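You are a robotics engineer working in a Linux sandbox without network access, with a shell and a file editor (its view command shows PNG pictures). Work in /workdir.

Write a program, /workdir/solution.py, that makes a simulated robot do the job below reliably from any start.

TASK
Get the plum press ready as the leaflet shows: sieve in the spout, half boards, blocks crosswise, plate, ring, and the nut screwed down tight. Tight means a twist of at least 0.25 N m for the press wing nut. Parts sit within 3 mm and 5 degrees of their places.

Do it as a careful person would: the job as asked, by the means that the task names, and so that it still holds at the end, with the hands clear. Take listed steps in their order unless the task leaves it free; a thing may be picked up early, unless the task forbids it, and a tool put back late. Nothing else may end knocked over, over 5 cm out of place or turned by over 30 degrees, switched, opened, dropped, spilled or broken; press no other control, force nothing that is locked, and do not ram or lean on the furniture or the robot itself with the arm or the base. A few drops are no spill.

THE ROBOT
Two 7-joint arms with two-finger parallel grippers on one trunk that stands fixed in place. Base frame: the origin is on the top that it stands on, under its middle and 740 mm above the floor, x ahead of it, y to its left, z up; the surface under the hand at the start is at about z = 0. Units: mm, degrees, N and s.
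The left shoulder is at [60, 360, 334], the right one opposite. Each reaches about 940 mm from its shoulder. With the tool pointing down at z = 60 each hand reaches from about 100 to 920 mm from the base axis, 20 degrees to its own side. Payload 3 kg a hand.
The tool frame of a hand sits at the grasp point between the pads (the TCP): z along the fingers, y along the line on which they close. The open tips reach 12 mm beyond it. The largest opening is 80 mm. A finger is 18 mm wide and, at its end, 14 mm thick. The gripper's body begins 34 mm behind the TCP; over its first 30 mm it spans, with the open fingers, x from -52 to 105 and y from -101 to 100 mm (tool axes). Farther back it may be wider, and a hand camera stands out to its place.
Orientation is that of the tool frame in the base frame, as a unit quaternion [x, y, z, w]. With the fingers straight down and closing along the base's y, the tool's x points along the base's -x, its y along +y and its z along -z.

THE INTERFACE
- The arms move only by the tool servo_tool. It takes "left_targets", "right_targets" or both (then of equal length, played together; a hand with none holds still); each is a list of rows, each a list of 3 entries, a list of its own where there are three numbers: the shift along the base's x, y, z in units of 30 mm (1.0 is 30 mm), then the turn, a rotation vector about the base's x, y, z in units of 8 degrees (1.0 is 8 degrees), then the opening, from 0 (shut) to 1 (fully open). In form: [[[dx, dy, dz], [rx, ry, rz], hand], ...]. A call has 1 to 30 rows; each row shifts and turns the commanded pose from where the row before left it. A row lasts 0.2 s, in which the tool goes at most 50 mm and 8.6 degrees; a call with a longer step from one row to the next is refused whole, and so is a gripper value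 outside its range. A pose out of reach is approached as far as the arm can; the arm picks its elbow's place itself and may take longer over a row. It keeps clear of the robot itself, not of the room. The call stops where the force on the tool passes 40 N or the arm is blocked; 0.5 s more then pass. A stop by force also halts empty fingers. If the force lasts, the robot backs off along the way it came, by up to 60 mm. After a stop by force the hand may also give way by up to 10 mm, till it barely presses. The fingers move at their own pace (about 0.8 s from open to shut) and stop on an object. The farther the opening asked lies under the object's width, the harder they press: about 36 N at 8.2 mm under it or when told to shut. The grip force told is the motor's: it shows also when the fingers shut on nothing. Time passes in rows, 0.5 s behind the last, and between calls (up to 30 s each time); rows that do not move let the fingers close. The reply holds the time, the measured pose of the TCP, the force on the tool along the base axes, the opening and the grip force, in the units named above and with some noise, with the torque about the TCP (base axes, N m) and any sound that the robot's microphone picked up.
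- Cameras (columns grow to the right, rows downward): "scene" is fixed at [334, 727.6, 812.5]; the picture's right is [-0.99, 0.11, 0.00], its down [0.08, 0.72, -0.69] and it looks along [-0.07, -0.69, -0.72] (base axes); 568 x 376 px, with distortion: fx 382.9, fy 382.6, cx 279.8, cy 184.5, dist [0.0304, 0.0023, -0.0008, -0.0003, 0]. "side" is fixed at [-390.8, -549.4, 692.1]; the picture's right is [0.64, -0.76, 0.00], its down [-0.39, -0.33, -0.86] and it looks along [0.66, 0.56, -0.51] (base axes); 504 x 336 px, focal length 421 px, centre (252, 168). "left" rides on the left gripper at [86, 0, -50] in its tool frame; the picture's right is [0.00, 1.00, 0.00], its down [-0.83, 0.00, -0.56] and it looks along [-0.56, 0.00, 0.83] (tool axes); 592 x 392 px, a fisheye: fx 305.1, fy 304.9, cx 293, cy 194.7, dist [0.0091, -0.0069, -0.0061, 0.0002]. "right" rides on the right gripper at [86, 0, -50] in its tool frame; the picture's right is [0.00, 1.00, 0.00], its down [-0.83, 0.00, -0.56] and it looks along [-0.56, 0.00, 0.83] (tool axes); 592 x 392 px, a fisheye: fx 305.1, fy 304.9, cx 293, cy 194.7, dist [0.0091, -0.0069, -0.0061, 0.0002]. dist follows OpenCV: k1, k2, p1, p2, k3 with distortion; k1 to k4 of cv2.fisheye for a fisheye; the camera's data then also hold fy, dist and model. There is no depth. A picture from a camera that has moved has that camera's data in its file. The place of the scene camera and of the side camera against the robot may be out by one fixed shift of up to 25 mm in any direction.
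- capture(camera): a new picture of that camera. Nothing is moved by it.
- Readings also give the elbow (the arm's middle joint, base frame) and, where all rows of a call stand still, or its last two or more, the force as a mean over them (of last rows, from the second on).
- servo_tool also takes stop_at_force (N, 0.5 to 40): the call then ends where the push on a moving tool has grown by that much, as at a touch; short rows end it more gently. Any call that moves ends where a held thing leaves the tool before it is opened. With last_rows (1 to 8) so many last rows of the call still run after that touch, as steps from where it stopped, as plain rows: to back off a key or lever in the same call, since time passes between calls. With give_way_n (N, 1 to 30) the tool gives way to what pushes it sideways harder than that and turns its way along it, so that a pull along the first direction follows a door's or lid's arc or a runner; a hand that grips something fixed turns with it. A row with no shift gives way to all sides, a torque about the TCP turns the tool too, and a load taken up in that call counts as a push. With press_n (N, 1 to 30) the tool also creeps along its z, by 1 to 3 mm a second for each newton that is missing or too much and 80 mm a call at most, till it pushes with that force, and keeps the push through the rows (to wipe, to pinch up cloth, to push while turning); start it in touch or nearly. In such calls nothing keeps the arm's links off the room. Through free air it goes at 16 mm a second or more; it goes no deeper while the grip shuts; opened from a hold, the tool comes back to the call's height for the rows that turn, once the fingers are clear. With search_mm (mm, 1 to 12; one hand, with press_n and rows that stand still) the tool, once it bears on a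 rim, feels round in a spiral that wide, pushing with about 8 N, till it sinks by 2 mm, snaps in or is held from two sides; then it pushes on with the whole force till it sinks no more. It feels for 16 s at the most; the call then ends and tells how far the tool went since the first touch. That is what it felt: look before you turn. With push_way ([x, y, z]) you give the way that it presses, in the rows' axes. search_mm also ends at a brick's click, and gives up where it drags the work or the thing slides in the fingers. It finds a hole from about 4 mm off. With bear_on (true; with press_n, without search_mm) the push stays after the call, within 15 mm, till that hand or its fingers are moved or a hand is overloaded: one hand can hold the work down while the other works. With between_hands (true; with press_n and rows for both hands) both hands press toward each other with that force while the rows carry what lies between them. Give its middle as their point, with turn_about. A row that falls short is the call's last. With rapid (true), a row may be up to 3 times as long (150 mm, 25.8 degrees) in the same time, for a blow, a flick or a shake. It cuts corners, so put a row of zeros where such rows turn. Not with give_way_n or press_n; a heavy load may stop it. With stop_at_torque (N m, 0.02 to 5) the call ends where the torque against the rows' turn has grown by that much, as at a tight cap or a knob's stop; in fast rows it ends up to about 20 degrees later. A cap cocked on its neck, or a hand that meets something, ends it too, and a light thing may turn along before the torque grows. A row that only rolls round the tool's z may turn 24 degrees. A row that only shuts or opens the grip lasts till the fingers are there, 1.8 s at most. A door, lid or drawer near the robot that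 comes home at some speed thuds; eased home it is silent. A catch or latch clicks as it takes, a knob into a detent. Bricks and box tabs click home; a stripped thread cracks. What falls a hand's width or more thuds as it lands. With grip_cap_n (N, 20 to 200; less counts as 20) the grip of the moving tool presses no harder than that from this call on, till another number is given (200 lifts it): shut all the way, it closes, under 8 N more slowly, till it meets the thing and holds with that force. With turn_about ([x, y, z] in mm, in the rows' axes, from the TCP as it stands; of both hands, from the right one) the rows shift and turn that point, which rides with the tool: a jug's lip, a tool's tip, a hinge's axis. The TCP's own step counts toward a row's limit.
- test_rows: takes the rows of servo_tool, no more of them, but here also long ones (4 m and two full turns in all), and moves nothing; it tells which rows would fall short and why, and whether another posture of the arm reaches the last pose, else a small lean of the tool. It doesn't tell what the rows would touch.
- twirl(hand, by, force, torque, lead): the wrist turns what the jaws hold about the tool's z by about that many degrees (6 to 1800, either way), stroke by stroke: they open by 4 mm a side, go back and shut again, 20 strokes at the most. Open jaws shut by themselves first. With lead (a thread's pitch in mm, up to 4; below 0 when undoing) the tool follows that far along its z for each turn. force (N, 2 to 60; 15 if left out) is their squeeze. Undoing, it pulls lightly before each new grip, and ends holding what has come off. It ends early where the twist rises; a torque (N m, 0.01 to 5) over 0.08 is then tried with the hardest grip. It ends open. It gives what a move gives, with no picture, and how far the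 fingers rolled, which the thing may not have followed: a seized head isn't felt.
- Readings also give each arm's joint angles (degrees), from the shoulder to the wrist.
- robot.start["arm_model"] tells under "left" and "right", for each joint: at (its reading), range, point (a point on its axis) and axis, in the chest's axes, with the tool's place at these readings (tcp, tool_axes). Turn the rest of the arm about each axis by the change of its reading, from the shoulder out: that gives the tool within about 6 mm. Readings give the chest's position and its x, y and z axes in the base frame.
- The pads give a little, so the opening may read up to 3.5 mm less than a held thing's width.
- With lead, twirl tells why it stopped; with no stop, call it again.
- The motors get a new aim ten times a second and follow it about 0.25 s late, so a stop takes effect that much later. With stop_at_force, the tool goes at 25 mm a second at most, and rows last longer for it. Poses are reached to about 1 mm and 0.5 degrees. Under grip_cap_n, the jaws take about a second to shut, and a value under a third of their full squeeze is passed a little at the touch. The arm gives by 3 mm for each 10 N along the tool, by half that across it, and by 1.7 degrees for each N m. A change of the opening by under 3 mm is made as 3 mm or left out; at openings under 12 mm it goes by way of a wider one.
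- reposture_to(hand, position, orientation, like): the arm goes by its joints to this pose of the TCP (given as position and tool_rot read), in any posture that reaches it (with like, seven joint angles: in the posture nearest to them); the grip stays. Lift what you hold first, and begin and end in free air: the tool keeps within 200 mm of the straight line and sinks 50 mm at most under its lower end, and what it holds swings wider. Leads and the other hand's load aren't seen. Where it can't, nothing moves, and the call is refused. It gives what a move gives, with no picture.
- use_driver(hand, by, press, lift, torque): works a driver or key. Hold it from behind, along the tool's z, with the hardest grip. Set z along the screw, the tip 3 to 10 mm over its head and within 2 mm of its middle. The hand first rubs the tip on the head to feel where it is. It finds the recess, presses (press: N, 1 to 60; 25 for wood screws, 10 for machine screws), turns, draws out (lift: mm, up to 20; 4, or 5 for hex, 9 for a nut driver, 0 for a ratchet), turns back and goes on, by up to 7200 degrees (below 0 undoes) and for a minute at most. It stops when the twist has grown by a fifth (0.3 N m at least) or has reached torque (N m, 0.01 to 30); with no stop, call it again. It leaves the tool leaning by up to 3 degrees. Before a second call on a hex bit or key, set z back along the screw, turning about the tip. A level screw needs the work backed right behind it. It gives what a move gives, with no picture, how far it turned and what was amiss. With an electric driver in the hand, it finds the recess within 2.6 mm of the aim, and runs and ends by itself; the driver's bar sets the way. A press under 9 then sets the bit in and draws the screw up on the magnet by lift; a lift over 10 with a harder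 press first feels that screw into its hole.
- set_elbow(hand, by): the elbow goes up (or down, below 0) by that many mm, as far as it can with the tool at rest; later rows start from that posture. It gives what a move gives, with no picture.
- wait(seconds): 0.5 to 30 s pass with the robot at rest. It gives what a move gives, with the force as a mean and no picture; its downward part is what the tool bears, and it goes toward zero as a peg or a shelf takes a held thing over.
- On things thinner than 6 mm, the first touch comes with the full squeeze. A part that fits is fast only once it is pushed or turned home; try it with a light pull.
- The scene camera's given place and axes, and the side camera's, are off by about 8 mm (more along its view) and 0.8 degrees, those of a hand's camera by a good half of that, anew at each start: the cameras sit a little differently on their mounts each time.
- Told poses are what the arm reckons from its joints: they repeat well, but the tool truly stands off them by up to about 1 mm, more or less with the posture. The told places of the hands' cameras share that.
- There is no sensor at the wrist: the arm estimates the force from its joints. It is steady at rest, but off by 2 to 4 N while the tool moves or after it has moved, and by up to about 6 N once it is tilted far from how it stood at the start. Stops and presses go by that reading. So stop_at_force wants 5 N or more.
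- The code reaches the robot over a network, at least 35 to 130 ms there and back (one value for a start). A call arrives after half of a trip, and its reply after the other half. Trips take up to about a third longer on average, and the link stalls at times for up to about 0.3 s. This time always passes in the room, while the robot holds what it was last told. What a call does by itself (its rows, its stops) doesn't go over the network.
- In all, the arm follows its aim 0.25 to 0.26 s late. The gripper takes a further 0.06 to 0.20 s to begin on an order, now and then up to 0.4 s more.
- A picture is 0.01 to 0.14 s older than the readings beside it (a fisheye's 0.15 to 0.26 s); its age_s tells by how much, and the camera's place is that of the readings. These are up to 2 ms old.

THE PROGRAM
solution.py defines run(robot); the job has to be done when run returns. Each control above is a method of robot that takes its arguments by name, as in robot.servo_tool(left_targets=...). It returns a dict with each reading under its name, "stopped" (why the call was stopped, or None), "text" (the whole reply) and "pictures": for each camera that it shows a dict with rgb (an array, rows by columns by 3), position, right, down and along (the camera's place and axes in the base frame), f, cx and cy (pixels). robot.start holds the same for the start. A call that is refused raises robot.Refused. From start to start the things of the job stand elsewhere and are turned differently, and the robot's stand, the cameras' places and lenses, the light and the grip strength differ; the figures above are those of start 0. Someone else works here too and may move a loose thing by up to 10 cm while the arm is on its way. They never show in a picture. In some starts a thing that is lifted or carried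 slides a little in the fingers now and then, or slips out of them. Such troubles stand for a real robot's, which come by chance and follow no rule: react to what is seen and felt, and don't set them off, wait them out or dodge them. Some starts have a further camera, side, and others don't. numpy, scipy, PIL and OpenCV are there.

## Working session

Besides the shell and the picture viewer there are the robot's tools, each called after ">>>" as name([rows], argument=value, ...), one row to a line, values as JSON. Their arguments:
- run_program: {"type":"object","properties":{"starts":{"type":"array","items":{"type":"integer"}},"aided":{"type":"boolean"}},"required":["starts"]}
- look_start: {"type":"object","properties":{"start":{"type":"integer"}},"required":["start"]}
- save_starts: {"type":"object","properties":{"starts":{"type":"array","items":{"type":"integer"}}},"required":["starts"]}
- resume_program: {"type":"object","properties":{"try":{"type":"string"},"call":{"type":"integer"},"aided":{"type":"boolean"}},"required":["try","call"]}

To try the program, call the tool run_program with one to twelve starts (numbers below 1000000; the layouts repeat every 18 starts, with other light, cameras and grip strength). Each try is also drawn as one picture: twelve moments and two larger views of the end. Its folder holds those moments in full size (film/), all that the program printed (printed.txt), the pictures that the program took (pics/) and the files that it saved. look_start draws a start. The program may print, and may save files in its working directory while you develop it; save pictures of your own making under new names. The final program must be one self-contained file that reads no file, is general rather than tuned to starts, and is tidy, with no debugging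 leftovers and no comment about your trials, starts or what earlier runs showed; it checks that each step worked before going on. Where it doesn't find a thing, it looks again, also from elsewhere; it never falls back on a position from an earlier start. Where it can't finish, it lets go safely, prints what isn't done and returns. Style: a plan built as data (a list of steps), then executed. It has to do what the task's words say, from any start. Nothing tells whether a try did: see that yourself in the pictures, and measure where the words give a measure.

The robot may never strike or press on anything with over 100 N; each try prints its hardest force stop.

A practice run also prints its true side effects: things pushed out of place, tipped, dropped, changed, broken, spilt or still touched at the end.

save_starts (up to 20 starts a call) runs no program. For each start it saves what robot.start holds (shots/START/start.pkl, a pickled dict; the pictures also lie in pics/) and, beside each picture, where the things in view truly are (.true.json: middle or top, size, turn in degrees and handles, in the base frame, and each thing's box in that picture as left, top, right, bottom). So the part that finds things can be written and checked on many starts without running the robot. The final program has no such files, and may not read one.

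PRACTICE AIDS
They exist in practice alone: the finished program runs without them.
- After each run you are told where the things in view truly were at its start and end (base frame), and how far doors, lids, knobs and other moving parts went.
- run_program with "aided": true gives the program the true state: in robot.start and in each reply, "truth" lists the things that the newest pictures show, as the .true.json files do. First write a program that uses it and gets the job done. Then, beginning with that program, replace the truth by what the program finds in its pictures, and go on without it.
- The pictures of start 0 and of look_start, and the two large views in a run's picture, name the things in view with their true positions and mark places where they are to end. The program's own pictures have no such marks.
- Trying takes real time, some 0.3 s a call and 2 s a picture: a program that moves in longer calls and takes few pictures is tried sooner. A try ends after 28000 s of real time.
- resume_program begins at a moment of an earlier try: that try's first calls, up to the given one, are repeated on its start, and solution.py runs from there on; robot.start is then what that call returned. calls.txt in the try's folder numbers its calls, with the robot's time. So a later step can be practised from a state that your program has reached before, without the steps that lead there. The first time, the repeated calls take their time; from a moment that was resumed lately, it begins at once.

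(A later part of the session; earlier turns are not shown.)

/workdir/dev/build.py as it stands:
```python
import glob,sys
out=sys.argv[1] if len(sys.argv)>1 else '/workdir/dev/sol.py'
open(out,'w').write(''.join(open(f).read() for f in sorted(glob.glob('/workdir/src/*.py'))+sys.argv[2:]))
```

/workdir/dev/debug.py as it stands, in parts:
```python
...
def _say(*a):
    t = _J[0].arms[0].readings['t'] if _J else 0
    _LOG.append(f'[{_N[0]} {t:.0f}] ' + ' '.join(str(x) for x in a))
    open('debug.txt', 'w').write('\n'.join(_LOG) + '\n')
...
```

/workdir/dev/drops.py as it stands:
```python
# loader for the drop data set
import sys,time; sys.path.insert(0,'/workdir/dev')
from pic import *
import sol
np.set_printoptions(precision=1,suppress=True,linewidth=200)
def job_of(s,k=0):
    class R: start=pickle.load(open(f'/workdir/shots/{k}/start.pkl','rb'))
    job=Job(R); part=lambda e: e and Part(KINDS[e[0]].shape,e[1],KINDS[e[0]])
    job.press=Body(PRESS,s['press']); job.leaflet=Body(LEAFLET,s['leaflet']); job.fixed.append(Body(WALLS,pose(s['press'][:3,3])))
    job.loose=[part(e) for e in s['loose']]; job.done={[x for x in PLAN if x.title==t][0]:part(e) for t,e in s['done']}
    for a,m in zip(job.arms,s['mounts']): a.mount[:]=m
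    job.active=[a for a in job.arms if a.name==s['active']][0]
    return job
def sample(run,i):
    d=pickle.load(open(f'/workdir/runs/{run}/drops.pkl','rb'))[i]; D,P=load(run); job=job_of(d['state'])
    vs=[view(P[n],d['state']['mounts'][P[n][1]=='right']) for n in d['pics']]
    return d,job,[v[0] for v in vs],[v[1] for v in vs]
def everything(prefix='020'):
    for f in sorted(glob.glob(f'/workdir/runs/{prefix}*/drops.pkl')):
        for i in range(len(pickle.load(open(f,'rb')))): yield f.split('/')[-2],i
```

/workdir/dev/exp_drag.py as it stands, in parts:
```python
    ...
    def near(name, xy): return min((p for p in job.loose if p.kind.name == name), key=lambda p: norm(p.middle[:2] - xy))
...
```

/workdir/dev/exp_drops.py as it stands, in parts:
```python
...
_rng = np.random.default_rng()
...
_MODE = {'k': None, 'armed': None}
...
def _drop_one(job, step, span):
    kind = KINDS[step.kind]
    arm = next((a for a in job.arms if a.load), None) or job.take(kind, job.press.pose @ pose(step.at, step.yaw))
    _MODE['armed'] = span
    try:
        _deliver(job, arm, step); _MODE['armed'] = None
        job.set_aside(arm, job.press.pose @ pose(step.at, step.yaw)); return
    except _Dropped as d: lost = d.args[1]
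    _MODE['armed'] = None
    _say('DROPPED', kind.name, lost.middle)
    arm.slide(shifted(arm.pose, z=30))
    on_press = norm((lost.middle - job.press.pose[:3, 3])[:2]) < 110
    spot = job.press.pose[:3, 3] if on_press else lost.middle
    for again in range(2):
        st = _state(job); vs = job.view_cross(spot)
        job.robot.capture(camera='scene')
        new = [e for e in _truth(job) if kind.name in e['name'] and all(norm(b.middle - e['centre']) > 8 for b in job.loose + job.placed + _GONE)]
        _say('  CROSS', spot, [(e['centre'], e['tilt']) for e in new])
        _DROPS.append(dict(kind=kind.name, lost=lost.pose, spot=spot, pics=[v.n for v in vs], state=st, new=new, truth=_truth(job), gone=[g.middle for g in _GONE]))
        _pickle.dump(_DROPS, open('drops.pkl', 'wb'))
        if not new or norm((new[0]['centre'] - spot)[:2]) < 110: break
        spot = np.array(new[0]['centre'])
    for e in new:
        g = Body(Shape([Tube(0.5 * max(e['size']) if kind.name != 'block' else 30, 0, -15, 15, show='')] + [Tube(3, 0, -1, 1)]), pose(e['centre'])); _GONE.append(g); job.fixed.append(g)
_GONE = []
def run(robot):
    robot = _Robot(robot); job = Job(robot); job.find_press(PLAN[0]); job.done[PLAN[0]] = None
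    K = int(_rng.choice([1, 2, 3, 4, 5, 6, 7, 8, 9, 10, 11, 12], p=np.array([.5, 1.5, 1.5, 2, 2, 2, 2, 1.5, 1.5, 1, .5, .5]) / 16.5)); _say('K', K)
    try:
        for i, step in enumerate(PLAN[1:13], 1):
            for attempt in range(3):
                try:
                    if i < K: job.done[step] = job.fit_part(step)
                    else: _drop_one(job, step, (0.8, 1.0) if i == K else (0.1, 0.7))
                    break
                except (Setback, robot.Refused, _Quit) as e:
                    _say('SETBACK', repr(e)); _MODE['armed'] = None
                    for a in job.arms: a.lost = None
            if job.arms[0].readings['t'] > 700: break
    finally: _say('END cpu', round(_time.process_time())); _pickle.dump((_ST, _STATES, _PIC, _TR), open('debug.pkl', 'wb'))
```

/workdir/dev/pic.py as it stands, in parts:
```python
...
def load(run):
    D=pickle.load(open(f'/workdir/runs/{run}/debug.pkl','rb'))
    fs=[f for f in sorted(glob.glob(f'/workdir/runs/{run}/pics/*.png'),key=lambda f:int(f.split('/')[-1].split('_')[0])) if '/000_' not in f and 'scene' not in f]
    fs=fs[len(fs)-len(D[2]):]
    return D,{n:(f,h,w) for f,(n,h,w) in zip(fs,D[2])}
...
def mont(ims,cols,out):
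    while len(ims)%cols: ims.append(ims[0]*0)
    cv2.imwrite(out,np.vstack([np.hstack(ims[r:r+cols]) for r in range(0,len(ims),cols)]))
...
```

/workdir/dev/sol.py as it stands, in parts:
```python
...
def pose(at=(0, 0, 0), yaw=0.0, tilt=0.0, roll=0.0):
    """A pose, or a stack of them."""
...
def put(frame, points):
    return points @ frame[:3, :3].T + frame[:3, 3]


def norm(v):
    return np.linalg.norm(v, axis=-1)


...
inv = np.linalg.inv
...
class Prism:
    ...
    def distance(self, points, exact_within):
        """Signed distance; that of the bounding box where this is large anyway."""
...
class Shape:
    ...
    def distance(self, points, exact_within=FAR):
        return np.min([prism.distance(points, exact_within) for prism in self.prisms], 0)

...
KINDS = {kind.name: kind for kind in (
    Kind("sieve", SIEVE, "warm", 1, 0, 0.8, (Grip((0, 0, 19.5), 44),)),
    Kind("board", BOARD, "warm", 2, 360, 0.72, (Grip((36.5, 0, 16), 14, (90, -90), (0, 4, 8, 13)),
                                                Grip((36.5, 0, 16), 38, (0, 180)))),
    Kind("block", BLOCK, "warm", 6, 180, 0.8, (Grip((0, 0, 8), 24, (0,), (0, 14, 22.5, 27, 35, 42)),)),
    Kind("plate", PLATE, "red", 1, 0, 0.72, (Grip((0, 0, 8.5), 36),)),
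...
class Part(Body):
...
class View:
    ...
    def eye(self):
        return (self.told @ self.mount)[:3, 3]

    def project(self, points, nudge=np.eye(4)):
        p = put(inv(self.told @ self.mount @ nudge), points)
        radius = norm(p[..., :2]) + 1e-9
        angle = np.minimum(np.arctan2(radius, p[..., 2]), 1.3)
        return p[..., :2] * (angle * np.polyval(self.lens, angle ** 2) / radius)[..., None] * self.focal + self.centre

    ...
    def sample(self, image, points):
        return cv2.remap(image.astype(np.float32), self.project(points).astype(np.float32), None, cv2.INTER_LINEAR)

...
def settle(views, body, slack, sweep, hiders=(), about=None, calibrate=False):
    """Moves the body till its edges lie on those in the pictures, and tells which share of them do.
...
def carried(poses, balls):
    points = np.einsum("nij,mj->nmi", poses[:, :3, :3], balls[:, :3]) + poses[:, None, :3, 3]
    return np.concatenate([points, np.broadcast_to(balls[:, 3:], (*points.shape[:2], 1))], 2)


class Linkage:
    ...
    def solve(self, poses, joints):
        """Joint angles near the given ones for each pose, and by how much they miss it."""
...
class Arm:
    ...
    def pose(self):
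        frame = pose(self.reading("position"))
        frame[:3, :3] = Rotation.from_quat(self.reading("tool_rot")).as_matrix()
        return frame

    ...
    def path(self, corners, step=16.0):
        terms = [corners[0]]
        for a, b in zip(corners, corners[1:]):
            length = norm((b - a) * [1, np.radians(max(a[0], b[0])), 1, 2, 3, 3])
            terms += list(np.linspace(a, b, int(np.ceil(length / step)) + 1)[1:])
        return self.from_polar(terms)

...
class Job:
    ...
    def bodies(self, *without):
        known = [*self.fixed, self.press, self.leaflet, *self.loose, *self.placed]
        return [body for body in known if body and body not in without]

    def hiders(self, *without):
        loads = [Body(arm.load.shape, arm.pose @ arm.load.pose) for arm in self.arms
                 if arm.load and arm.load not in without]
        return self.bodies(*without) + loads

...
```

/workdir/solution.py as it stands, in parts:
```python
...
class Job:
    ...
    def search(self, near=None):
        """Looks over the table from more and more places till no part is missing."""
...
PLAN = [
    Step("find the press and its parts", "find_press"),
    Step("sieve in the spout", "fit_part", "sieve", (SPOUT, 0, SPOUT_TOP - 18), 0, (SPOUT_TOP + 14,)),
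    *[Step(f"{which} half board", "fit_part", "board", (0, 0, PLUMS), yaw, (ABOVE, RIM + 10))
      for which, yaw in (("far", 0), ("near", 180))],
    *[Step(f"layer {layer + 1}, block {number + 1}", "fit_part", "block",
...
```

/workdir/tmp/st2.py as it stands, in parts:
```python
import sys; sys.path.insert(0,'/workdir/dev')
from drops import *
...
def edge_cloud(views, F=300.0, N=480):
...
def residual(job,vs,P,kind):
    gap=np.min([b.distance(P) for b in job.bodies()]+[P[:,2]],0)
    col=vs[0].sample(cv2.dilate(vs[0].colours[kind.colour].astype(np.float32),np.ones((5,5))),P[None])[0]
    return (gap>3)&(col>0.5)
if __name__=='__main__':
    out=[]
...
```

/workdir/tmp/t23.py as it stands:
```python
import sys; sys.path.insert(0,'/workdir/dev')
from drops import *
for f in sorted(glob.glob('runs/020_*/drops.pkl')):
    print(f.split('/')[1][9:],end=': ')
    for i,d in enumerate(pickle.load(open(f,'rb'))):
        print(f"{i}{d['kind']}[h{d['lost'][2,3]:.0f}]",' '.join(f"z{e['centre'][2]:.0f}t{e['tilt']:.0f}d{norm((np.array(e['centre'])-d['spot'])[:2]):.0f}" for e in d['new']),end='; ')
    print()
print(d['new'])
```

View /workdir/tmp/m.png

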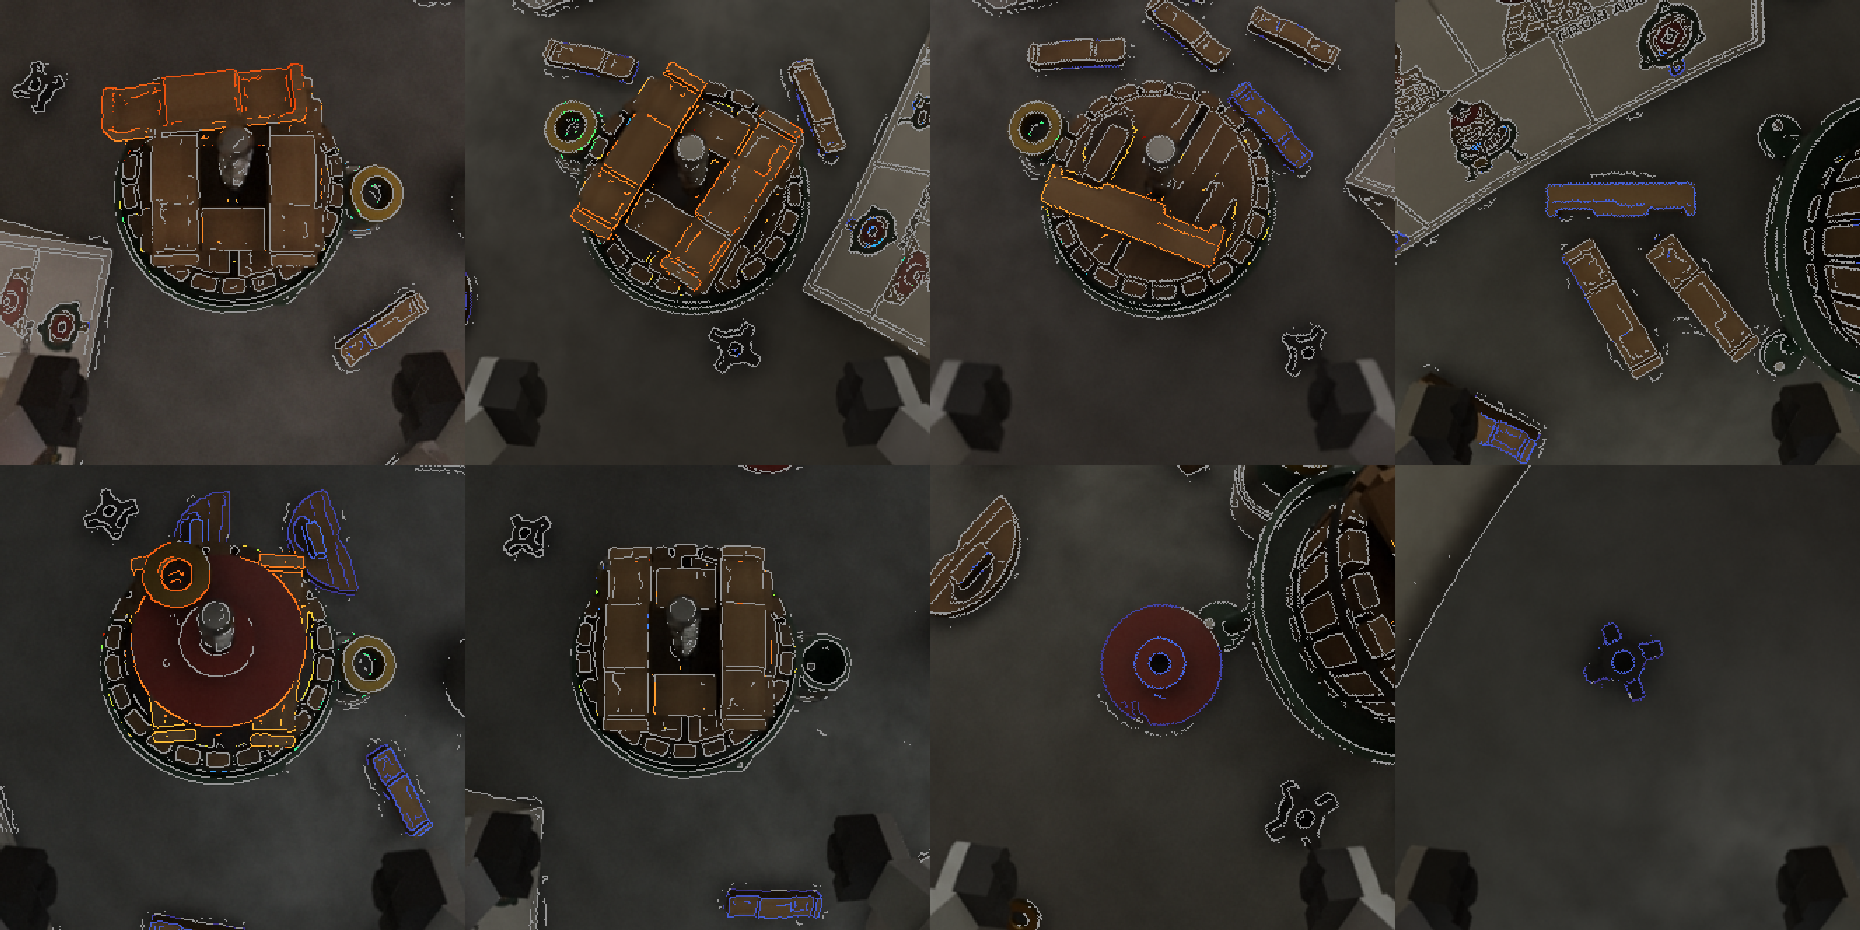

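```bash
cd /workdir && cat > tmp/cache.py <<'EOF'
import sys; sys.path.insert(0,'/workdir/tmp')
from st2 import *
C={}
for run,i in everything():
    d,job,vs,rgb=sample(run,i)
    if vs: C[run,i]=edge_cloud(vs)
pickle.dump(C,open('/workdir/tmp/clouds.pkl','wb')); print(len(C))
EOF
python tmp/cache.py
cat > tmp/st3.py <<'EOF'
import sys; sys.path.insert(0,'/workdir/tmp')
from st2 import *
@lru_cache(maxsize=None)
def edge_map(shape):
    cells=np.stack(np.meshgrid(*[np.arange(a-20,b+21) for a,b in zip(shape.low,shape.high)],indexing='ij'),-1)
    return cKDTree(shape.points).query(cells)[1]
def pull(shape,poses,points,eye,blur):
    """one step"""
    back=inv(poses); q=carried(back,np.c_[points,np.zeros(len(points))])[...,:3]
    em=edge_map(shape)
    cell=np.clip(np.round(q-shape.low+20).astype(int),0,np.array(em.shape)-1)
    i=em[tuple(np.moveaxis(cell,-1,0))]
    off=q-shape.points[i]; a,b=shape.face_a[i],shape.face_b[i]
    to_eye=(back[:,:3,:3]@eye+back[:,:3,3])[:,None]-q
    facing=np.maximum((a*to_eye).sum(-1),(b*to_eye).sum(-1))>0
    w=facing/(1+np.maximum((off**2).sum(-1)-1,0)/blur**2)**2
    n=np.concatenate([a,np.cross(shape.ways[i],a)],1)
    q,off,ww=(np.concatenate([x,x],1) for x in (q-shape.middle,off,w))
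    J=np.concatenate([n,np.cross(q,n)/30],-1)
    Jw=(J*ww[...,None]).transpose(0,2,1)
    s=np.linalg.solve(Jw@J+0.5*np.eye(6),Jw@(n*off).sum(-1)[...,None])[...,0]
    step=np.tile(np.eye(4),(len(poses),1,1)); step[:,:3,:3]=Rotation.from_rotvec(s[:,3:]/30).as_matrix(); step[:,:3,3]=s[:,:3]+shape.middle-step[:,:3,:3]@shape.middle
    return poses@step,w.sum(1)
def guesses(shape,points,eye,dice):
    size=norm(shape.high-shape.low)/2
    left=points; out=[]
    for _ in range(8):
        if len(left)<25: break
        tries=dice.choice(left,60); near=norm(left-tries[:,None])<0.7*size
        mid=left[near[near.sum(1).argmax()]].mean(0); left=left[~near[near.sum(1).argmax()]]
        local=points[norm(points-mid)<1.3*size+10]
        K=400
        ang=dice.normal(size=(2,K))*10; ang[0]+=dice.choice([0,0,0,90,-90],K); ang[1]+=dice.choice([0,90,180,270],K)
        ang[:,::3]=dice.uniform(-180,180,(2,len(ang[0,::3])))
        poses=pose(mid+dice.normal(size=(K,3))*[size/4,size/4,3]-[0,0,8],dice.uniform(0,360,K),*ang)@pose(-shape.middle)
        for blur,keep,m in ((16,400,50),(12,400,50),(8,400,50),(6,200,50),(5,100,80),(4,100,80),(3,50,120),(3,25,200),(2,12,300),(2,6,300)):
            poses,sc=pull(shape,poses,dice.choice(local,m),eye,blur); o=np.argsort(-sc)[:keep]; poses,sc=poses[o],sc[o]*len(local)/m
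        out+=list(zip(sc,poses))
    return sorted(out,key=lambda x:-x[0])
def same(shape,a,b):
    return cKDTree(put(a,shape.points)).query(put(b,shape.points))[0].max()<4
def tiltof(p): return np.degrees(np.arccos(np.clip(p[2,2],-1,1)))
def explained(part,points):
    return (cKDTree(put(part.pose,part.shape.points)).query(points)[0]<2.5).sum()
if __name__=='__main__':
  C=pickle.load(open('/workdir/tmp/clouds.pkl','rb'))
  for (run,i),P in list(C.items())[int(sys.argv[1])::int(sys.argv[2])]:
    d,job,vs,rgb=sample(run,i); kind=KINDS[d['kind']]; t=time.time()
    R=P[residual(job,vs,P,kind)]; G=guesses(kind.shape,R,vs[0].eye,np.random.default_rng(0)); t1=time.time()
    tried=[]; res=[]
    for sc,p in G:
        part=Part(kind.shape,p,kind); pts=put(p,kind.shape.points)
        gap=min([b.distance(pts).min() for b in job.bodies()]+[pts[:,2].min()])
        if gap<-6 or any(same(kind.shape,p,x) for x in tried) or len(tried)>=6: continue
        tried.append(p); f=settle(vs,part,[3,3,3,6,6,6],3,job.hiders()); res.append((f,explained(part,R),sc,part))
    def st(r):
        e=[(norm(r[3].middle-e['centre']),abs(tiltof(r[3].pose)-e['tilt'])) for e in d['truth'] if d['kind'] in e['name']]; e=min(e) if e else (99,99)
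        return f"{'*' if e[0]<3 and (e[1]<5 or kind.name=='ring') else '~' if e[0]<8 else ''}{r[0]:.2f}/{r[1]}/{r[2]:.0f}/t{tiltof(r[3].pose):.0f}"
    print(run[9:],i,kind.name,[f"d{norm((np.array(e['centre'])-d['spot'])[:2]):.0f}" for e in d['new']],f'{t1-t:.0f}+{time.time()-t1:.0f}s',' '.join(st(r) for r in res[:5]),flush=True)
EOF
(python tmp/st3.py 0 2 > tmp/a.txt & python tmp/st3.py 1 2 > tmp/b.txt; wait); sort tmp/a.txt tmp/b.txt | tr -d "[]'"
```

```text
61
0 0 block d37 1+1s *0.84/429/361/t5 *0.84/429/221/t5 ~0.43/261/195/t87 0.33/163/152/t5 ~0.56/213/129/t176
0 1 block d31 0+1s *0.88/212/176/t89 *0.88/212/122/t89 0.30/107/83/t89 0.29/84/76/t88 0.39/42/74/t178
0 2 plate d49 0+0s *0.93/457/363/t0 *0.93/459/165/t0 0.17/128/103/t9
0 3 ring d2 0+1s *0.93/163/147/t174 0.14/23/31/t8 0.10/29/26/t4 0.12/26/21/t8
0 4 nut d122 1+1s 0.09/27/24/t170 0.11/10/24/t108 0.10/16/23/t105 0.10/17/23/t96 0.09/24/23/t123
0 5 nut d0 0+0s *0.59/152/108/t1
1 0 block d34 0+1s *0.82/260/189/t10 *0.83/261/139/t9 ~0.78/119/127/t170 *0.80/278/120/t8 0.37/96/112/t1
1 1 block d8 0+1s *0.91/295/212/t2 ~0.93/156/121/t178 0.52/88/86/t10 0.33/103/85/t88 0.82/137/84/t177
1 2 block d39 0+1s *1.00/148/196/t178 ~0.59/156/147/t85 0.76/107/139/t178 0.74/102/133/t178 0.67/95/126/t178
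1 3 plate d150 1+1s 0.20/37/31/t155 0.17/34/31/t43 0.15/40/29/t8 0.20/42/28/t154 0.23/33/25/t131
1 4 plate d0 0+0s 
1 5 ring d80 0+1s *0.91/144/124/t178 0.14/32/38/t170 0.28/56/37/t164 0.09/34/35/t1 0.13/27/34/t6
1 6 nut d134 0+1s *0.67/149/97/t4 *0.68/149/85/t1 ~0.66/134/77/t173 0.22/19/29/t2 0.22/30/27/t6
1 7 nut d0 0+1s *0.61/141/134/t2 ~0.63/130/121/t177 ~0.63/134/104/t178 ~0.61/143/78/t178 0.07/2/10/t21
11 0 block d183, d327 0+1s *0.96/164/137/t90 *0.96/184/129/t90 *0.95/202/122/t90 *0.95/164/114/t2 ~0.73/145/109/t90
11 1 block d0, d207 0+1s *0.88/301/225/t91 *0.88/301/190/t91 ~0.59/228/170/t91 0.35/151/142/t90 0.34/166/127/t175
11 2 block d51, d7 0+1s *0.97/339/238/t90 *0.92/307/202/t1 ~0.87/199/162/t174 ~0.47/163/152/t173 0.33/171/134/t90
11 3 plate d15 0+0s *0.92/488/390/t0
11 4 ring d86 0+1s ~0.92/159/144/t8 0.31/85/59/t136 0.37/61/56/t0 0.24/60/56/t14 0.28/65/56/t177
11 5 nut d61 0+1s *0.76/218/145/t1 ~0.66/180/135/t177 ~0.66/169/125/t177 *0.76/219/124/t1 ~0.65/185/108/t176
15 0 ring d39 0+1s *0.88/219/198/t6 0.33/58/69/t137 0.31/21/68/t113 0.24/97/65/t8 0.35/85/63/t135
15 1 nut d43 0+0s *0.67/196/134/t178
16 0 block d152 0+1s *0.86/159/101/t2 *0.85/161/95/t2 ~0.88/90/87/t177 0.64/80/53/t176 0.20/1/18/t5
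16 1 block d0 0+0s *0.89/251/187/t1 *0.89/256/125/t0 *0.89/250/112/t1
16 2 block d0 0+1s *0.89/253/198/t2 *0.90/253/101/t2 ~0.95/128/69/t178 0.62/104/65/t6 0.25/90/62/t6
16 3 block d35 0+1s *0.84/201/172/t1 ~0.86/155/141/t99 *0.90/173/101/t2 ~0.58/133/87/t98 0.33/93/76/t89
16 4 plate d63 0+1s *0.91/400/271/t0 *0.92/400/222/t0 *0.92/402/189/t0 *0.92/394/69/t0
16 5 ring d27 0+1s *0.94/166/137/t2 0.14/38/36/t15 0.13/15/29/t178 0.09/22/26/t176 0.13/3/24/t25
16 6 nut d409 0+1s ~0.82/92/58/t179 ~0.82/79/54/t180 0.15/14/17/t41 0.08/0/14/t152 0.26/1/13/t83
16 7 nut d0 0+0s *0.68/188/114/t178
17 0 block d259, d329 0+1s ~0.85/106/83/t2 *0.96/84/69/t179 0.56/78/65/t176 0.50/74/64/t175 0.22/0/42/t24
17 1 block d0, d385 0+0s *0.87/290/246/t2 ~0.61/215/141/t1
17 2 block d23 0+1s *0.93/409/362/t1 *0.90/352/293/t4 ~0.70/270/219/t1 ~0.54/218/181/t86 0.64/161/131/t179
17 3 plate d68 0+0s *0.90/478/353/t0 *0.90/476/96/t0
17 4 ring d119 0+1s 0.51/51/59/t165 0.45/86/58/t14 0.48/80/57/t163 0.44/73/56/t17 0.46/63/53/t175
17 5 ring d0 0+1s *0.96/169/131/t6 0.26/7/27/t136 0.12/33/27/t160 0.10/29/25/t9 0.42/30/24/t55
17 6 nut d65 0+1s *0.74/254/171/t179 *0.73/253/166/t179 *0.74/253/155/t179 ~0.41/231/114/t171 ~0.35/165/94/t17
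2 0 ring d122 0+1s ~0.95/70/55/t11 0.49/60/51/t40 0.49/60/47/t14 0.43/56/43/t143 0.48/74/38/t21
2 1 ring d0 0+1s *0.95/127/99/t178 0.38/62/64/t168 0.48/64/61/t10 0.23/43/54/t172 0.32/73/51/t158
2 2 nut d67 0+1s *0.66/208/135/t178 *0.66/218/130/t179 *0.66/212/110/t179 ~0.57/161/105/t1
3 0 block d261 0+1s *0.91/245/169/t91 *0.91/246/130/t91 ~0.79/126/124/t177 *0.91/234/109/t91 0.29/97/94/t99
3 1 block d0 0+1s *0.93/266/199/t93 ~0.67/224/158/t92 ~0.66/222/150/t92 ~0.50/186/147/t88 0.41/172/116/t178
3 2 block d2 0+1s *0.93/400/291/t2 *0.87/141/140/t91 *0.87/121/115/t91 ~0.55/148/95/t91 ~0.51/104/85/t0
3 3 block d17 0+1s *0.92/260/251/t1 ~0.78/227/214/t98 *0.92/309/210/t2 0.62/183/159/t100 ~0.63/221/154/t2
3 4 block d88 0+1s *0.86/412/253/t5 *0.97/384/247/t0 *0.94/324/245/t1 *0.88/286/230/t91 *0.87/287/197/t91
3 5 block d53 0+1s *0.93/426/351/t2 *0.95/351/262/t2 *0.93/426/240/t2 *0.95/352/156/t2 *0.85/229/150/t91
3 6 plate d9 0+0s *0.90/502/371/t0 0.22/58/44/t7
3 7 ring d45 0+1s ~0.95/156/137/t176 0.30/106/92/t133 0.32/119/91/t45 0.23/101/88/t175 0.33/105/87/t134
3 8 nut d33 0+0s ~0.71/184/142/t178 *0.69/187/112/t4
4 0 plate d61 0+0s *0.91/464/335/t0
4 1 ring d86 0+1s 0.47/58/50/t165 0.49/61/43/t18 0.45/47/40/t18 0.34/53/38/t179 0.32/51/36/t165
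4 2 nut d95 0+1s *0.76/195/158/t0 *0.76/194/141/t0 ~0.63/186/122/t175 ~0.65/188/118/t175 ~0.64/178/110/t176
7 0 block d147, d25 0+1s *0.82/203/232/t84 ~0.62/132/166/t84 ~0.55/176/158/t166 0.47/134/151/t83 ~0.86/109/132/t14
7 1 block d0, d172 0+1s *0.79/297/222/t85 ~0.56/189/147/t86 *0.91/113/128/t2 *0.79/299/119/t85 ~0.44/123/110/t95
7 2 block d130 0+1s *0.79/264/202/t86 0.31/143/122/t85 *0.88/126/120/t2 ~0.69/102/100/t166 ~0.63/99/99/t106
7 3 block d0 0+1s *0.87/191/156/t4 *0.90/173/123/t88 ~0.59/136/116/t4 ~0.50/105/95/t93 ~0.71/139/94/t176
7 4 block d29 0+1s ~0.86/262/266/t81 ~0.86/262/200/t81 *0.96/256/161/t89 0.37/136/149/t170 0.33/129/146/t80
7 5 block d13 0+1s *0.83/257/220/t85 *0.84/261/181/t92 0.33/202/180/t85 *0.89/215/179/t2 ~0.75/183/157/t180
7 6 plate d148 0+0s ~0.67/111/54/t160 0.16/15/17/t121 0.15/20/17/t21
7 7 plate d0 0+0s 0.12/100/83/t3
7 8 ring d56 0+1s *0.96/156/138/t173 0.16/54/46/t176 0.24/54/43/t164 0.21/52/43/t8 0.11/27/35/t175
```

```bash
cd /workdir && python - <<'EOF'
s=open('dev/exp_drops.py').read()
s=s.replace("    for e in new:\n        g =","    if len(new) == 1 and new[0]['tilt'] < 2 and new[0]['centre'][2] < 20:\n        n = len(job.loose); job.search(np.array(new[0]['centre']))\n        if len(job.loose) > n: return True\n    for e in new:\n        g =")
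i=s.index("    K = int(")
s=s[:i]+'''    try:
        for step in PLAN[1:4]:
            for attempt in range(3):
                try:
                    if not _drop_one(job, step, (0.8, 1.0) if _rng.random() < 0.25 else (0.1, 0.75)): break
                except (Setback, robot.Refused, _Quit) as e:
                    _say('SETBACK', repr(e)); _MODE['armed'] = None
                    for a in job.arms: a.lost = None
            if job.arms[0].readings['t'] > 450: break
    finally: _say('END cpu', round(_time.process_time())); _pickle.dump((_ST, _STATES, _PIC, _TR), open('debug.pkl', 'wb'))
'''
open('dev/exp_drops2.py','w').write(s)
EOF
python dev/build.py solution.py dev/debug.py dev/exp_drops2.py
```

```text
(no output)
```

>>> run_program(starts=[2,3,5,6,8,9,10,13], aided=true)

```text
start 2: the program ran to its end; ended at 367 s after 304 calls; force stops 0; side effects: press half was dropped, not set down; press half was dropped, not set down; picture: runs/022_start2/film.png
truly, at the start (base frame, mm): half board middle [216.0, -247.0, 14.0], turned -80.0 degrees; half board middle [347.0, -150.0, 14.0], turned -103.0 degrees; notched block middle [138.0, 115.0, 11.0], turned 19.0 degrees; notched block middle [162.0, 200.0, 11.0], turned 7.0 degrees; notched block middle [192.0, 292.0, 11.0], turned 41.0 degrees; notched block middle [339.0, 105.0, 11.0], turned 4.0 degrees; notched block middle [332.0, 220.0, 11.0], turned -13.0 degrees; notched block middle [423.0, 291.0, 11.0], turned 4.0 degrees; pressure plate middle [241.0, -381.0, 11.0], turned -84.0 degrees; thrust ring middle [345.0, -370.0, 5.0], turned -110.0 degrees; juice sieve middle [513.0, -247.0, 15.0], turned -117.0 degrees; press wing nut middle [473.0, -110.0, 12.0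], turned -107.0 degrees; press leaflet middle [611.0, 182.0, 133.0], turned -90.0 degrees
truly, at the end (base frame, mm): half board middle [342.0, 4.0, 178.0], turned -74.0 degrees; half board middle [469.0, -452.0, 14.0], turned -180.0 degrees; notched block middle [138.0, 115.0, 11.0], turned 19.0 degrees; notched block middle [162.0, 200.0, 11.0], turned 7.0 degrees; notched block middle [192.0, 292.0, 11.0], turned 41.0 degrees; notched block middle [339.0, 105.0, 11.0], turned 4.0 degrees; notched block middle [332.0, 220.0, 11.0], turned -13.0 degrees; notched block middle [423.0, 291.0, 11.0], turned 4.0 degrees; pressure plate middle [241.0, -381.0, 11.0], turned -84.0 degrees; thrust ring middle [345.0, -370.0, 5.0], turned -110.0 degrees; juice sieve middle [398.0, -147.0, 20.0], turned 17.0 degrees; press wing nut middle [473.0, -110.0, 12.0], turned -107.0 degrees

start 3: the program ran to its end; ended at 185 s after 143 calls; force stops 0; side effects: none; picture: runs/022_start3/film.png
truly, at the start (base frame, mm): half board middle [218.0, -268.0, 14.0], turned -60.0 degrees; half board middle [362.0, -184.0, 14.0], turned -113.0 degrees; notched block middle [251.0, 105.0, 11.0], turned -26.0 degrees; notched block middle [219.0, 198.0, 11.0], turned -9.0 degrees; notched block middle [199.0, 273.0, 11.0], turned -1.0 degrees; notched block middle [433.0, 126.0, 11.0], turned -4.0 degrees; notched block middle [346.0, 189.0, 11.0], turned 20.0 degrees; notched block middle [358.0, 293.0, 11.0], turned 24.0 degrees; pressure plate middle [276.0, -448.0, 11.0], turned -113.0 degrees; thrust ring middle [382.0, -362.0, 5.0], turned -63.0 degrees; juice sieve middle [472.0, -276.0, 15.0], turned -125.0 degrees; press wing nut middle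 [500.0, -180.0, 12.0], turned -101.0 degrees; press leaflet middle [651.0, 182.0, 133.0], turned -74.0 degrees
truly, at the end (base frame, mm): half board middle [228.0, -264.0, 13.0], turned -61.0 degrees; half board middle [208.0, 346.0, 14.0], turned -56.0 degrees; notched block middle [251.0, 105.0, 11.0], turned -26.0 degrees; notched block middle [219.0, 198.0, 11.0], turned -9.0 degrees; notched block middle [197.0, 265.0, 11.0], turned -8.0 degrees; notched block middle [433.0, 126.0, 11.0], turned -4.0 degrees; notched block middle [346.0, 189.0, 11.0], turned 20.0 degrees; notched block middle [358.0, 293.0, 11.0], turned 24.0 degrees; pressure plate middle [276.0, -448.0, 11.0], turned -113.0 degrees; thrust ring middle [382.0, -362.0, 5.0], turned -63.0 degrees; juice sieve middle [339.0, -92.0, 184.0], turned 91.0 degrees; press wing nut middle [500.0, -180.0, 12.0], turned -101.0 degrees; press leaflet middle [651.0, 182.0, 133.0], turned -74.0 degrees

start 5: the program ran to its end; ended at 347 s after 280 calls; force stops 0; side effects: none; picture: runs/022_start5/film.png
truly, at the start (base frame, mm): half board middle [178.0, -127.0, 14.0], turned -89.0 degrees; half board middle [312.0, -180.0, 14.0], turned -87.0 degrees; notched block middle [214.0, 93.0, 11.0], turned -10.0 degrees; notched block middle [203.0, 166.0, 11.0], turned -18.0 degrees; notched block middle [207.0, 259.0, 11.0], turned -22.0 degrees; notched block middle [394.0, 114.0, 11.0], turned 14.0 degrees; notched block middle [355.0, 213.0, 11.0], turned -4.0 degrees; notched block middle [368.0, 322.0, 11.0], turned 18.0 degrees; pressure plate middle [222.0, -374.0, 11.0], turned -109.0 degrees; thrust ring middle [369.0, -309.0, 5.0], turned -72.0 degrees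; juice sieve middle [394.0, -200.0, 15.0], turned -103.0 degrees; press wing nut middle [479.0, -135.0, 12.0], turned -89.0 degrees; press leaflet middle [645.0, 360.0, 133.0], turned -104.0 degrees
truly, at the end (base frame, mm): half board middle [72.0, -202.0, 13.0], turned 92.0 degrees; half board middle [286.0, -159.0, 14.0], turned -86.0 degrees; notched block middle [214.0, 93.0, 11.0], turned -10.0 degrees; notched block middle [203.0, 166.0, 11.0], turned -18.0 degrees; notched block middle [207.0, 259.0, 11.0], turned -22.0 degrees; notched block middle [394.0, 114.0, 11.0], turned 14.0 degrees; notched block middle [355.0, 213.0, 11.0], turned -4.0 degrees; notched block middle [368.0, 322.0, 11.0], turned 18.0 degrees; pressure plate middle [222.0, -374.0, 11.0], turned -109.0 degrees; thrust ring middle [369.0, -309.0, 5.0], turned -72.0 degrees; juice sieve middle [380.0, -126.0, 15.0], turned 61.0 degrees; press wing nut middle [479.0, -135.0, 12.0], turned -89.0 degrees; enamel beaker middle [234.0, 2.0, 26.0], turned -90.0 degrees

start 6: the program ran to its end; ended at 395 s after 344 calls; force stops 0; side effects: press half was dropped, not set down; press half was dropped, not set down; picture: runs/022_start6/film.png
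truly, at the start (base frame, mm): half board middle [216.0, 2.0, 14.0], turned -99.0 degrees; half board middle [336.0, -24.0, 14.0], turned -63.0 degrees; notched block middle [221.0, 306.0, 11.0], turned 10.0 degrees; notched block middle [239.0, 380.0, 11.0], turned -5.0 degrees; notched block middle [281.0, 500.0, 11.0], turned -33.0 degrees; notched block middle [411.0, 325.0, 11.0], turned -23.0 degrees; notched block middle [397.0, 400.0, 11.0], turned -6.0 degrees; notched block middle [410.0, 474.0, 11.0], turned 6.0 degrees; pressure plate middle [131.0, -160.0, 11.0], turned -118.0 degrees; thrust ring middle [258.0, -179.0, 5.0], turned -94.0 degrees; juice sieve middle [330.0, -165.0, 15.0], turned -98.0 degrees; press wing nut middle [451.0, -45.0, 12.0], turned -77.0 degrees; press leaflet middle [634.0, 327.0, 133.0], turned -75.0 degrees
truly, at the end (base frame, mm): half board middle [186.0, 4.0, 14.0], turned -117.0 degrees; half board middle [305.0, 144.0, 178.0], turned 151.0 degrees; notched block middle [221.0, 306.0, 11.0], turned 10.0 degrees; notched block middle [239.0, 380.0, 11.0], turned -5.0 degrees; notched block middle [281.0, 500.0, 11.0], turned -33.0 degrees; notched block middle [411.0, 325.0, 11.0], turned -23.0 degrees; notched block middle [397.0, 400.0, 11.0], turned -6.0 degrees; notched block middle [410.0, 474.0, 11.0], turned 6.0 degrees; pressure plate middle [131.0, -160.0, 11.0], turned -118.0 degrees; thrust ring middle [258.0, -179.0, 5.0], turned -94.0 degrees; juice sieve middle [115.0, 154.0, 15.0], turned -141.0 degrees; press wing nut middle [451.0, -45.0, 12.0], turned -77.0 degrees; enamel beaker middle [233.0, 150.0, 26.0], turned -90.0 degrees; press leaflet middle [634.0, 327.0, 133.0], turned -75.0 degrees

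start 8: the program ran to its end; ended at 326 s after 262 calls; force stops 0; side effects: press half on the floor; picture: runs/022_start8/film.png
truly, at the start (base frame, mm): half board middle [198.0, -227.0, 14.0], turned -98.0 degrees; half board middle [304.0, -229.0, 14.0], turned -117.0 degrees; notched block middle [219.0, 60.0, 11.0], turned -26.0 degrees; notched block middle [172.0, 184.0, 11.0], turned -11.0 degrees; notched block middle [269.0, 278.0, 11.0], turned -19.0 degrees; notched block middle [404.0, 76.0, 11.0], turned 24.0 degrees; notched block middle [318.0, 173.0, 11.0], turned 14.0 degrees; notched block middle [421.0, 274.0, 11.0], turned 4.0 degrees; pressure plate middle [231.0, -380.0, 11.0], turned -80.0 degrees; thrust ring middle [414.0, -246.0, 5.0], turned -99.0 degrees; juice sieve middle [551.0, -332.0, 15.0], turned -79.0 degrees; press wing nut middle [495.0, -246.0, 12.0], turned -91.0 degrees; press leaflet middle [618.0, 265.0, 133.0], turned -81.0 degrees
truly, at the end (base frame, mm): half board middle [380.0, -401.0, 14.0], turned 180.0 degrees; half board middle [770.0, -791.0, -726.0], turned 162.0 degrees; notched block middle [219.0, 60.0, 11.0], turned -26.0 degrees; notched block middle [172.0, 184.0, 11.0], turned -11.0 degrees; notched block middle [269.0, 278.0, 11.0], turned -19.0 degrees; notched block middle [404.0, 76.0, 11.0], turned 24.0 degrees; notched block middle [318.0, 173.0, 11.0], turned 14.0 degrees; notched block middle [421.0, 274.0, 11.0], turned 4.0 degrees; pressure plate middle [231.0, -380.0, 11.0], turned -80.0 degrees; thrust ring middle [414.0, -246.0, 5.0], turned -99.0 degrees; juice sieve middle [338.0, -16.0, 179.0], turned -170.0 degrees; press wing nut middle [495.0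, -246.0, 12.0], turned -91.0 degrees; enamel beaker middle [233.0, -50.0, 26.0], turned -90.0 degrees

start 9: the program ran to its end; ended at 355 s after 348 calls; force stops 0; side effects: press half was dropped, not set down; press half was dropped, not set down; picture: runs/022_start9/film.png
truly, at the start (base frame, mm): half board middle [127.0, -208.0, 14.0], turned -118.0 degrees; half board middle [247.0, -169.0, 14.0], turned -84.0 degrees; notched block middle [235.0, 113.0, 11.0], turned -9.0 degrees; notched block middle [194.0, 203.0, 11.0], turned 1.0 degrees; notched block middle [249.0, 260.0, 11.0], turned 18.0 degrees; notched block middle [360.0, 116.0, 11.0], turned 15.0 degrees; notched block middle [372.0, 192.0, 11.0], turned -12.0 degrees; notched block middle [395.0, 279.0, 11.0], turned -25.0 degrees; pressure plate middle [274.0, -439.0, 11.0], turned -87.0 degrees; thrust ring middle [455.0, -270.0, 5.0], turned -125.0 degrees; juice sieve middle [343.0, -206.0, 15.0], turned -102.0 degrees; press wing nut middle [558.0, -172.0, 12.0], turned -86.0 degrees; press leaflet middle [640.0, 271.0, 133.0], turned -71.0 degrees
truly, at the end (base frame, mm): half board middle [114.0, -142.0, 14.0], turned -117.0 degrees; half board middle [196.0, -336.0, 13.0], turned 77.0 degrees; notched block middle [235.0, 113.0, 11.0], turned -9.0 degrees; notched block middle [194.0, 203.0, 11.0], turned 1.0 degrees; notched block middle [249.0, 260.0, 11.0], turned 18.0 degrees; notched block middle [360.0, 116.0, 11.0], turned 15.0 degrees; notched block middle [372.0, 192.0, 11.0], turned -12.0 degrees; notched block middle [395.0, 279.0, 11.0], turned -25.0 degrees; pressure plate middle [274.0, -439.0, 11.0], turned -87.0 degrees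; thrust ring middle [455.0, -270.0, 5.0], turned -125.0 degrees; juice sieve middle [232.0, -51.0, 99.0], turned 120.0 degrees; press wing nut middle [558.0, -172.0, 12.0], turned -86.0 degrees

start 10: the program ran to its end; ended at 225 s after 190 calls; force stops 0; side effects: none; picture: runs/022_start10/film.png
truly, at the start (base frame, mm): half board middle [183.0, -148.0, 14.0], turned -87.0 degrees; half board middle [276.0, -159.0, 14.0], turned -73.0 degrees; notched block middle [234.0, 144.0, 11.0], turned -6.0 degrees; notched block middle [243.0, 210.0, 11.0], turned -8.0 degrees; notched block middle [283.0, 342.0, 11.0], turned 15.0 degrees; notched block middle [421.0, 171.0, 11.0], turned 9.0 degrees; notched block middle [404.0, 237.0, 11.0], turned 2.0 degrees; notched block middle [414.0, 291.0, 11.0], turned 9.0 degrees; pressure plate middle [218.0, -333.0, 11.0], turned -102.0 degrees; thrust ring middle [396.0, -353.0, 5.0], turned -70.0 degrees; juice sieve middle [440.0, -207.0, 15.0], turned -81.0 degrees; press wing nut middle [563.0, -72.0, 12.0], turned -90.0 degrees; press leaflet middle [607.0, 331.0, 133.0], turned -96.0 degrees
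truly, at the end (base frame, mm): half board middle [320.0, -6.0, 183.0], turned 101.0 degrees; half board middle [657.0, -3.0, 13.0], turned 178.0 degrees; notched block middle [234.0, 144.0, 11.0], turned -6.0 degrees; notched block middle [243.0, 210.0, 11.0], turned -8.0 degrees; notched block middle [283.0, 342.0, 11.0], turned 15.0 degrees; notched block middle [421.0, 171.0, 11.0], turned 9.0 degrees; notched block middle [404.0, 237.0, 11.0], turned 2.0 degrees; notched block middle [414.0, 291.0, 11.0], turned 9.0 degrees; pressure plate middle [218.0, -333.0, 11.0], turned -102.0 degrees; thrust ring middle [396.0, -353.0, 5.0], turned -70.0 degrees; juice sieve middle [234.0, 0.0, 99.0], turned 102.0 degrees; press wing nut middle [564.0, -72.0, 12.0], turned -90.0 degrees; enamel beaker middle [233.0, 0.0, 26.0], turned -90.0 degrees; press leaflet middle [607.0, 331.0, 133.0], turned -96.0 degrees

start 13: the program ran to its end; ended at 262 s after 219 calls; force stops 0; side effects: press sieve on the floor; picture: runs/022_start13/film.png
truly, at the start (base frame, mm): half board middle [212.0, -234.0, 14.0], turned -89.0 degrees; half board middle [359.0, -216.0, 14.0], turned -65.0 degrees; notched block middle [255.0, 56.0, 11.0], turned 39.0 degrees; notched block middle [249.0, 146.0, 11.0], turned 10.0 degrees; notched block middle [175.0, 232.0, 11.0], turned -19.0 degrees; notched block middle [401.0, 109.0, 11.0], turned -3.0 degrees; notched block middle [395.0, 192.0, 11.0], turned 7.0 degrees; notched block middle [312.0, 289.0, 11.0], turned -17.0 degrees; pressure plate middle [281.0, -403.0, 11.0], turned -114.0 degrees; thrust ring middle [404.0, -398.0, 5.0], turned -64.0 degrees; juice sieve middle [518.0, -338.0,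 15.0], turned -108.0 degrees; press wing nut middle [484.0, -232.0, 12.0], turned -67.0 degrees; press leaflet middle [595.0, 218.0, 133.0], turned -94.0 degrees
truly, at the end (base frame, mm): half board middle [507.0, -498.0, 14.0], turned 151.0 degrees; half board middle [461.0, -280.0, 25.0], turned 132.0 degrees; notched block middle [255.0, 56.0, 11.0], turned 39.0 degrees; notched block middle [249.0, 146.0, 11.0], turned 10.0 degrees; notched block middle [175.0, 232.0, 11.0], turned -19.0 degrees; notched block middle [401.0, 109.0, 11.0], turned -3.0 degrees; notched block middle [395.0, 192.0, 11.0], turned 7.0 degrees; notched block middle [312.0, 289.0, 11.0], turned -17.0 degrees; pressure plate middle [281.0, -403.0, 11.0], turned -114.0 degrees; thrust ring middle [404.0, -398.0, 5.0], turned -64.0 degrees; juice sieve middle [685.0, -540.0, -725.0], turned -67.0 degrees; press wing nut middle [484.0, -232.0, 12.0], turned -67.0 degrees
```

```bash
cd /workdir; sed -i 's/runs\/020_/runs\/022_/; s/^print(d\[.new.\])//' tmp/t23.py && python tmp/t23.py; cat > tmp/t21.py <<'EOF'
import sys; sys.path.insert(0,'/workdir/dev')
from drops import *
ims=[]
for run,i in everything('022'):
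    d=pickle.load(open(f'runs/{run}/drops.pkl','rb'))[i]
    e=[e for e in d['new'] if norm((np.array(e['centre'])-d['spot'])[:2])<110 and (e['tilt']>3 or e['centre'][2]>20)]
    if not e: continue
    d,job,vs,rgb=sample(run,i); x,y=vs[0].project(np.array(e[-1]['centre'])).astype(int); x=np.clip(x,100,492); y=np.clip(y,100,292)
    im=cv2.resize(rgb[0][y-100:y+100,x-100:x+100,::-1].copy(),None,fx=1.5,fy=1.5,interpolation=cv2.INTER_CUBIC); cv2.putText(im,f'{run[9:]}:{i} {d["kind"]} t{e[-1]["tilt"]}',(3,14),0,.5,(0,255,255),1); ims.append(im)
mont(ims,6,'tmp/m.png')
EOF
python tmp/t21.py
```

```text
10: 0sieve[h116] z99t0d1; 1board[h295] z13t153d307; 2board[h295] z13t153d0; 3board[h304] z183t8d31; 
13: 0sieve[h306] z190t0d67; 1board[h310] z14t0d78; 2board[h309] z25t25d255; 3board[h309] z25t25d0; 
2: 0sieve[h305] z20t70d177; 1sieve[h305] z20t70d0; 2board[h309] z14t0d80; 3board[h295] z178t174d42; 4board[h308] z14t0d227; 5board[h308] z14t0d0; 
3: 0sieve[h305] z184t70d43; 1board[h310] z13t153d103; 
5: 0sieve[h305] z15t180d137; 1sieve[h305] z15t180d0; 2board[h133] z14t0d38; 3board[h309] z14t0d64; 4board[h294] z13t153d344; 5board[h294] z13t153d0; 
6: 0sieve[h305] z15t0d144; 1sieve[h305] z15t0d0; 2sieve[h116] z15t180d118; 3sieve[h116] z15t180d0; 4board[h308] z14t0d37; 5board[h309] z14t0d100; 6board[h306] z178t174d45; 
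8: 0sieve[h304] z179t0d36; 1board[h141] z14t0d2; 2board[h169] z14t0d1; 3board[h309] z-726t0d852; 4board[h309] z-726t0d0; 
9: 0sieve[h305] z15t0d18; 1sieve[h116] z99t0d2; 2board[h278] z14t0d15; 3board[h276] z14t0d36; 4board[h111] z14t0d55; 5board[h310] z13t153d324; 6board[h310] z13t153d0; Traceback (most recent call last):
  File "/workdir/tmp/t21.py", line 8, in <module>
    d,job,vs,rgb=sample(run,i); x,y=vs[0].project(np.array(e[-1]['centre'])).astype(int); x=np.clip(x,100,492); y=np.clip(y,100,292)
                                    ~~^^^
IndexError: list index out of range
```

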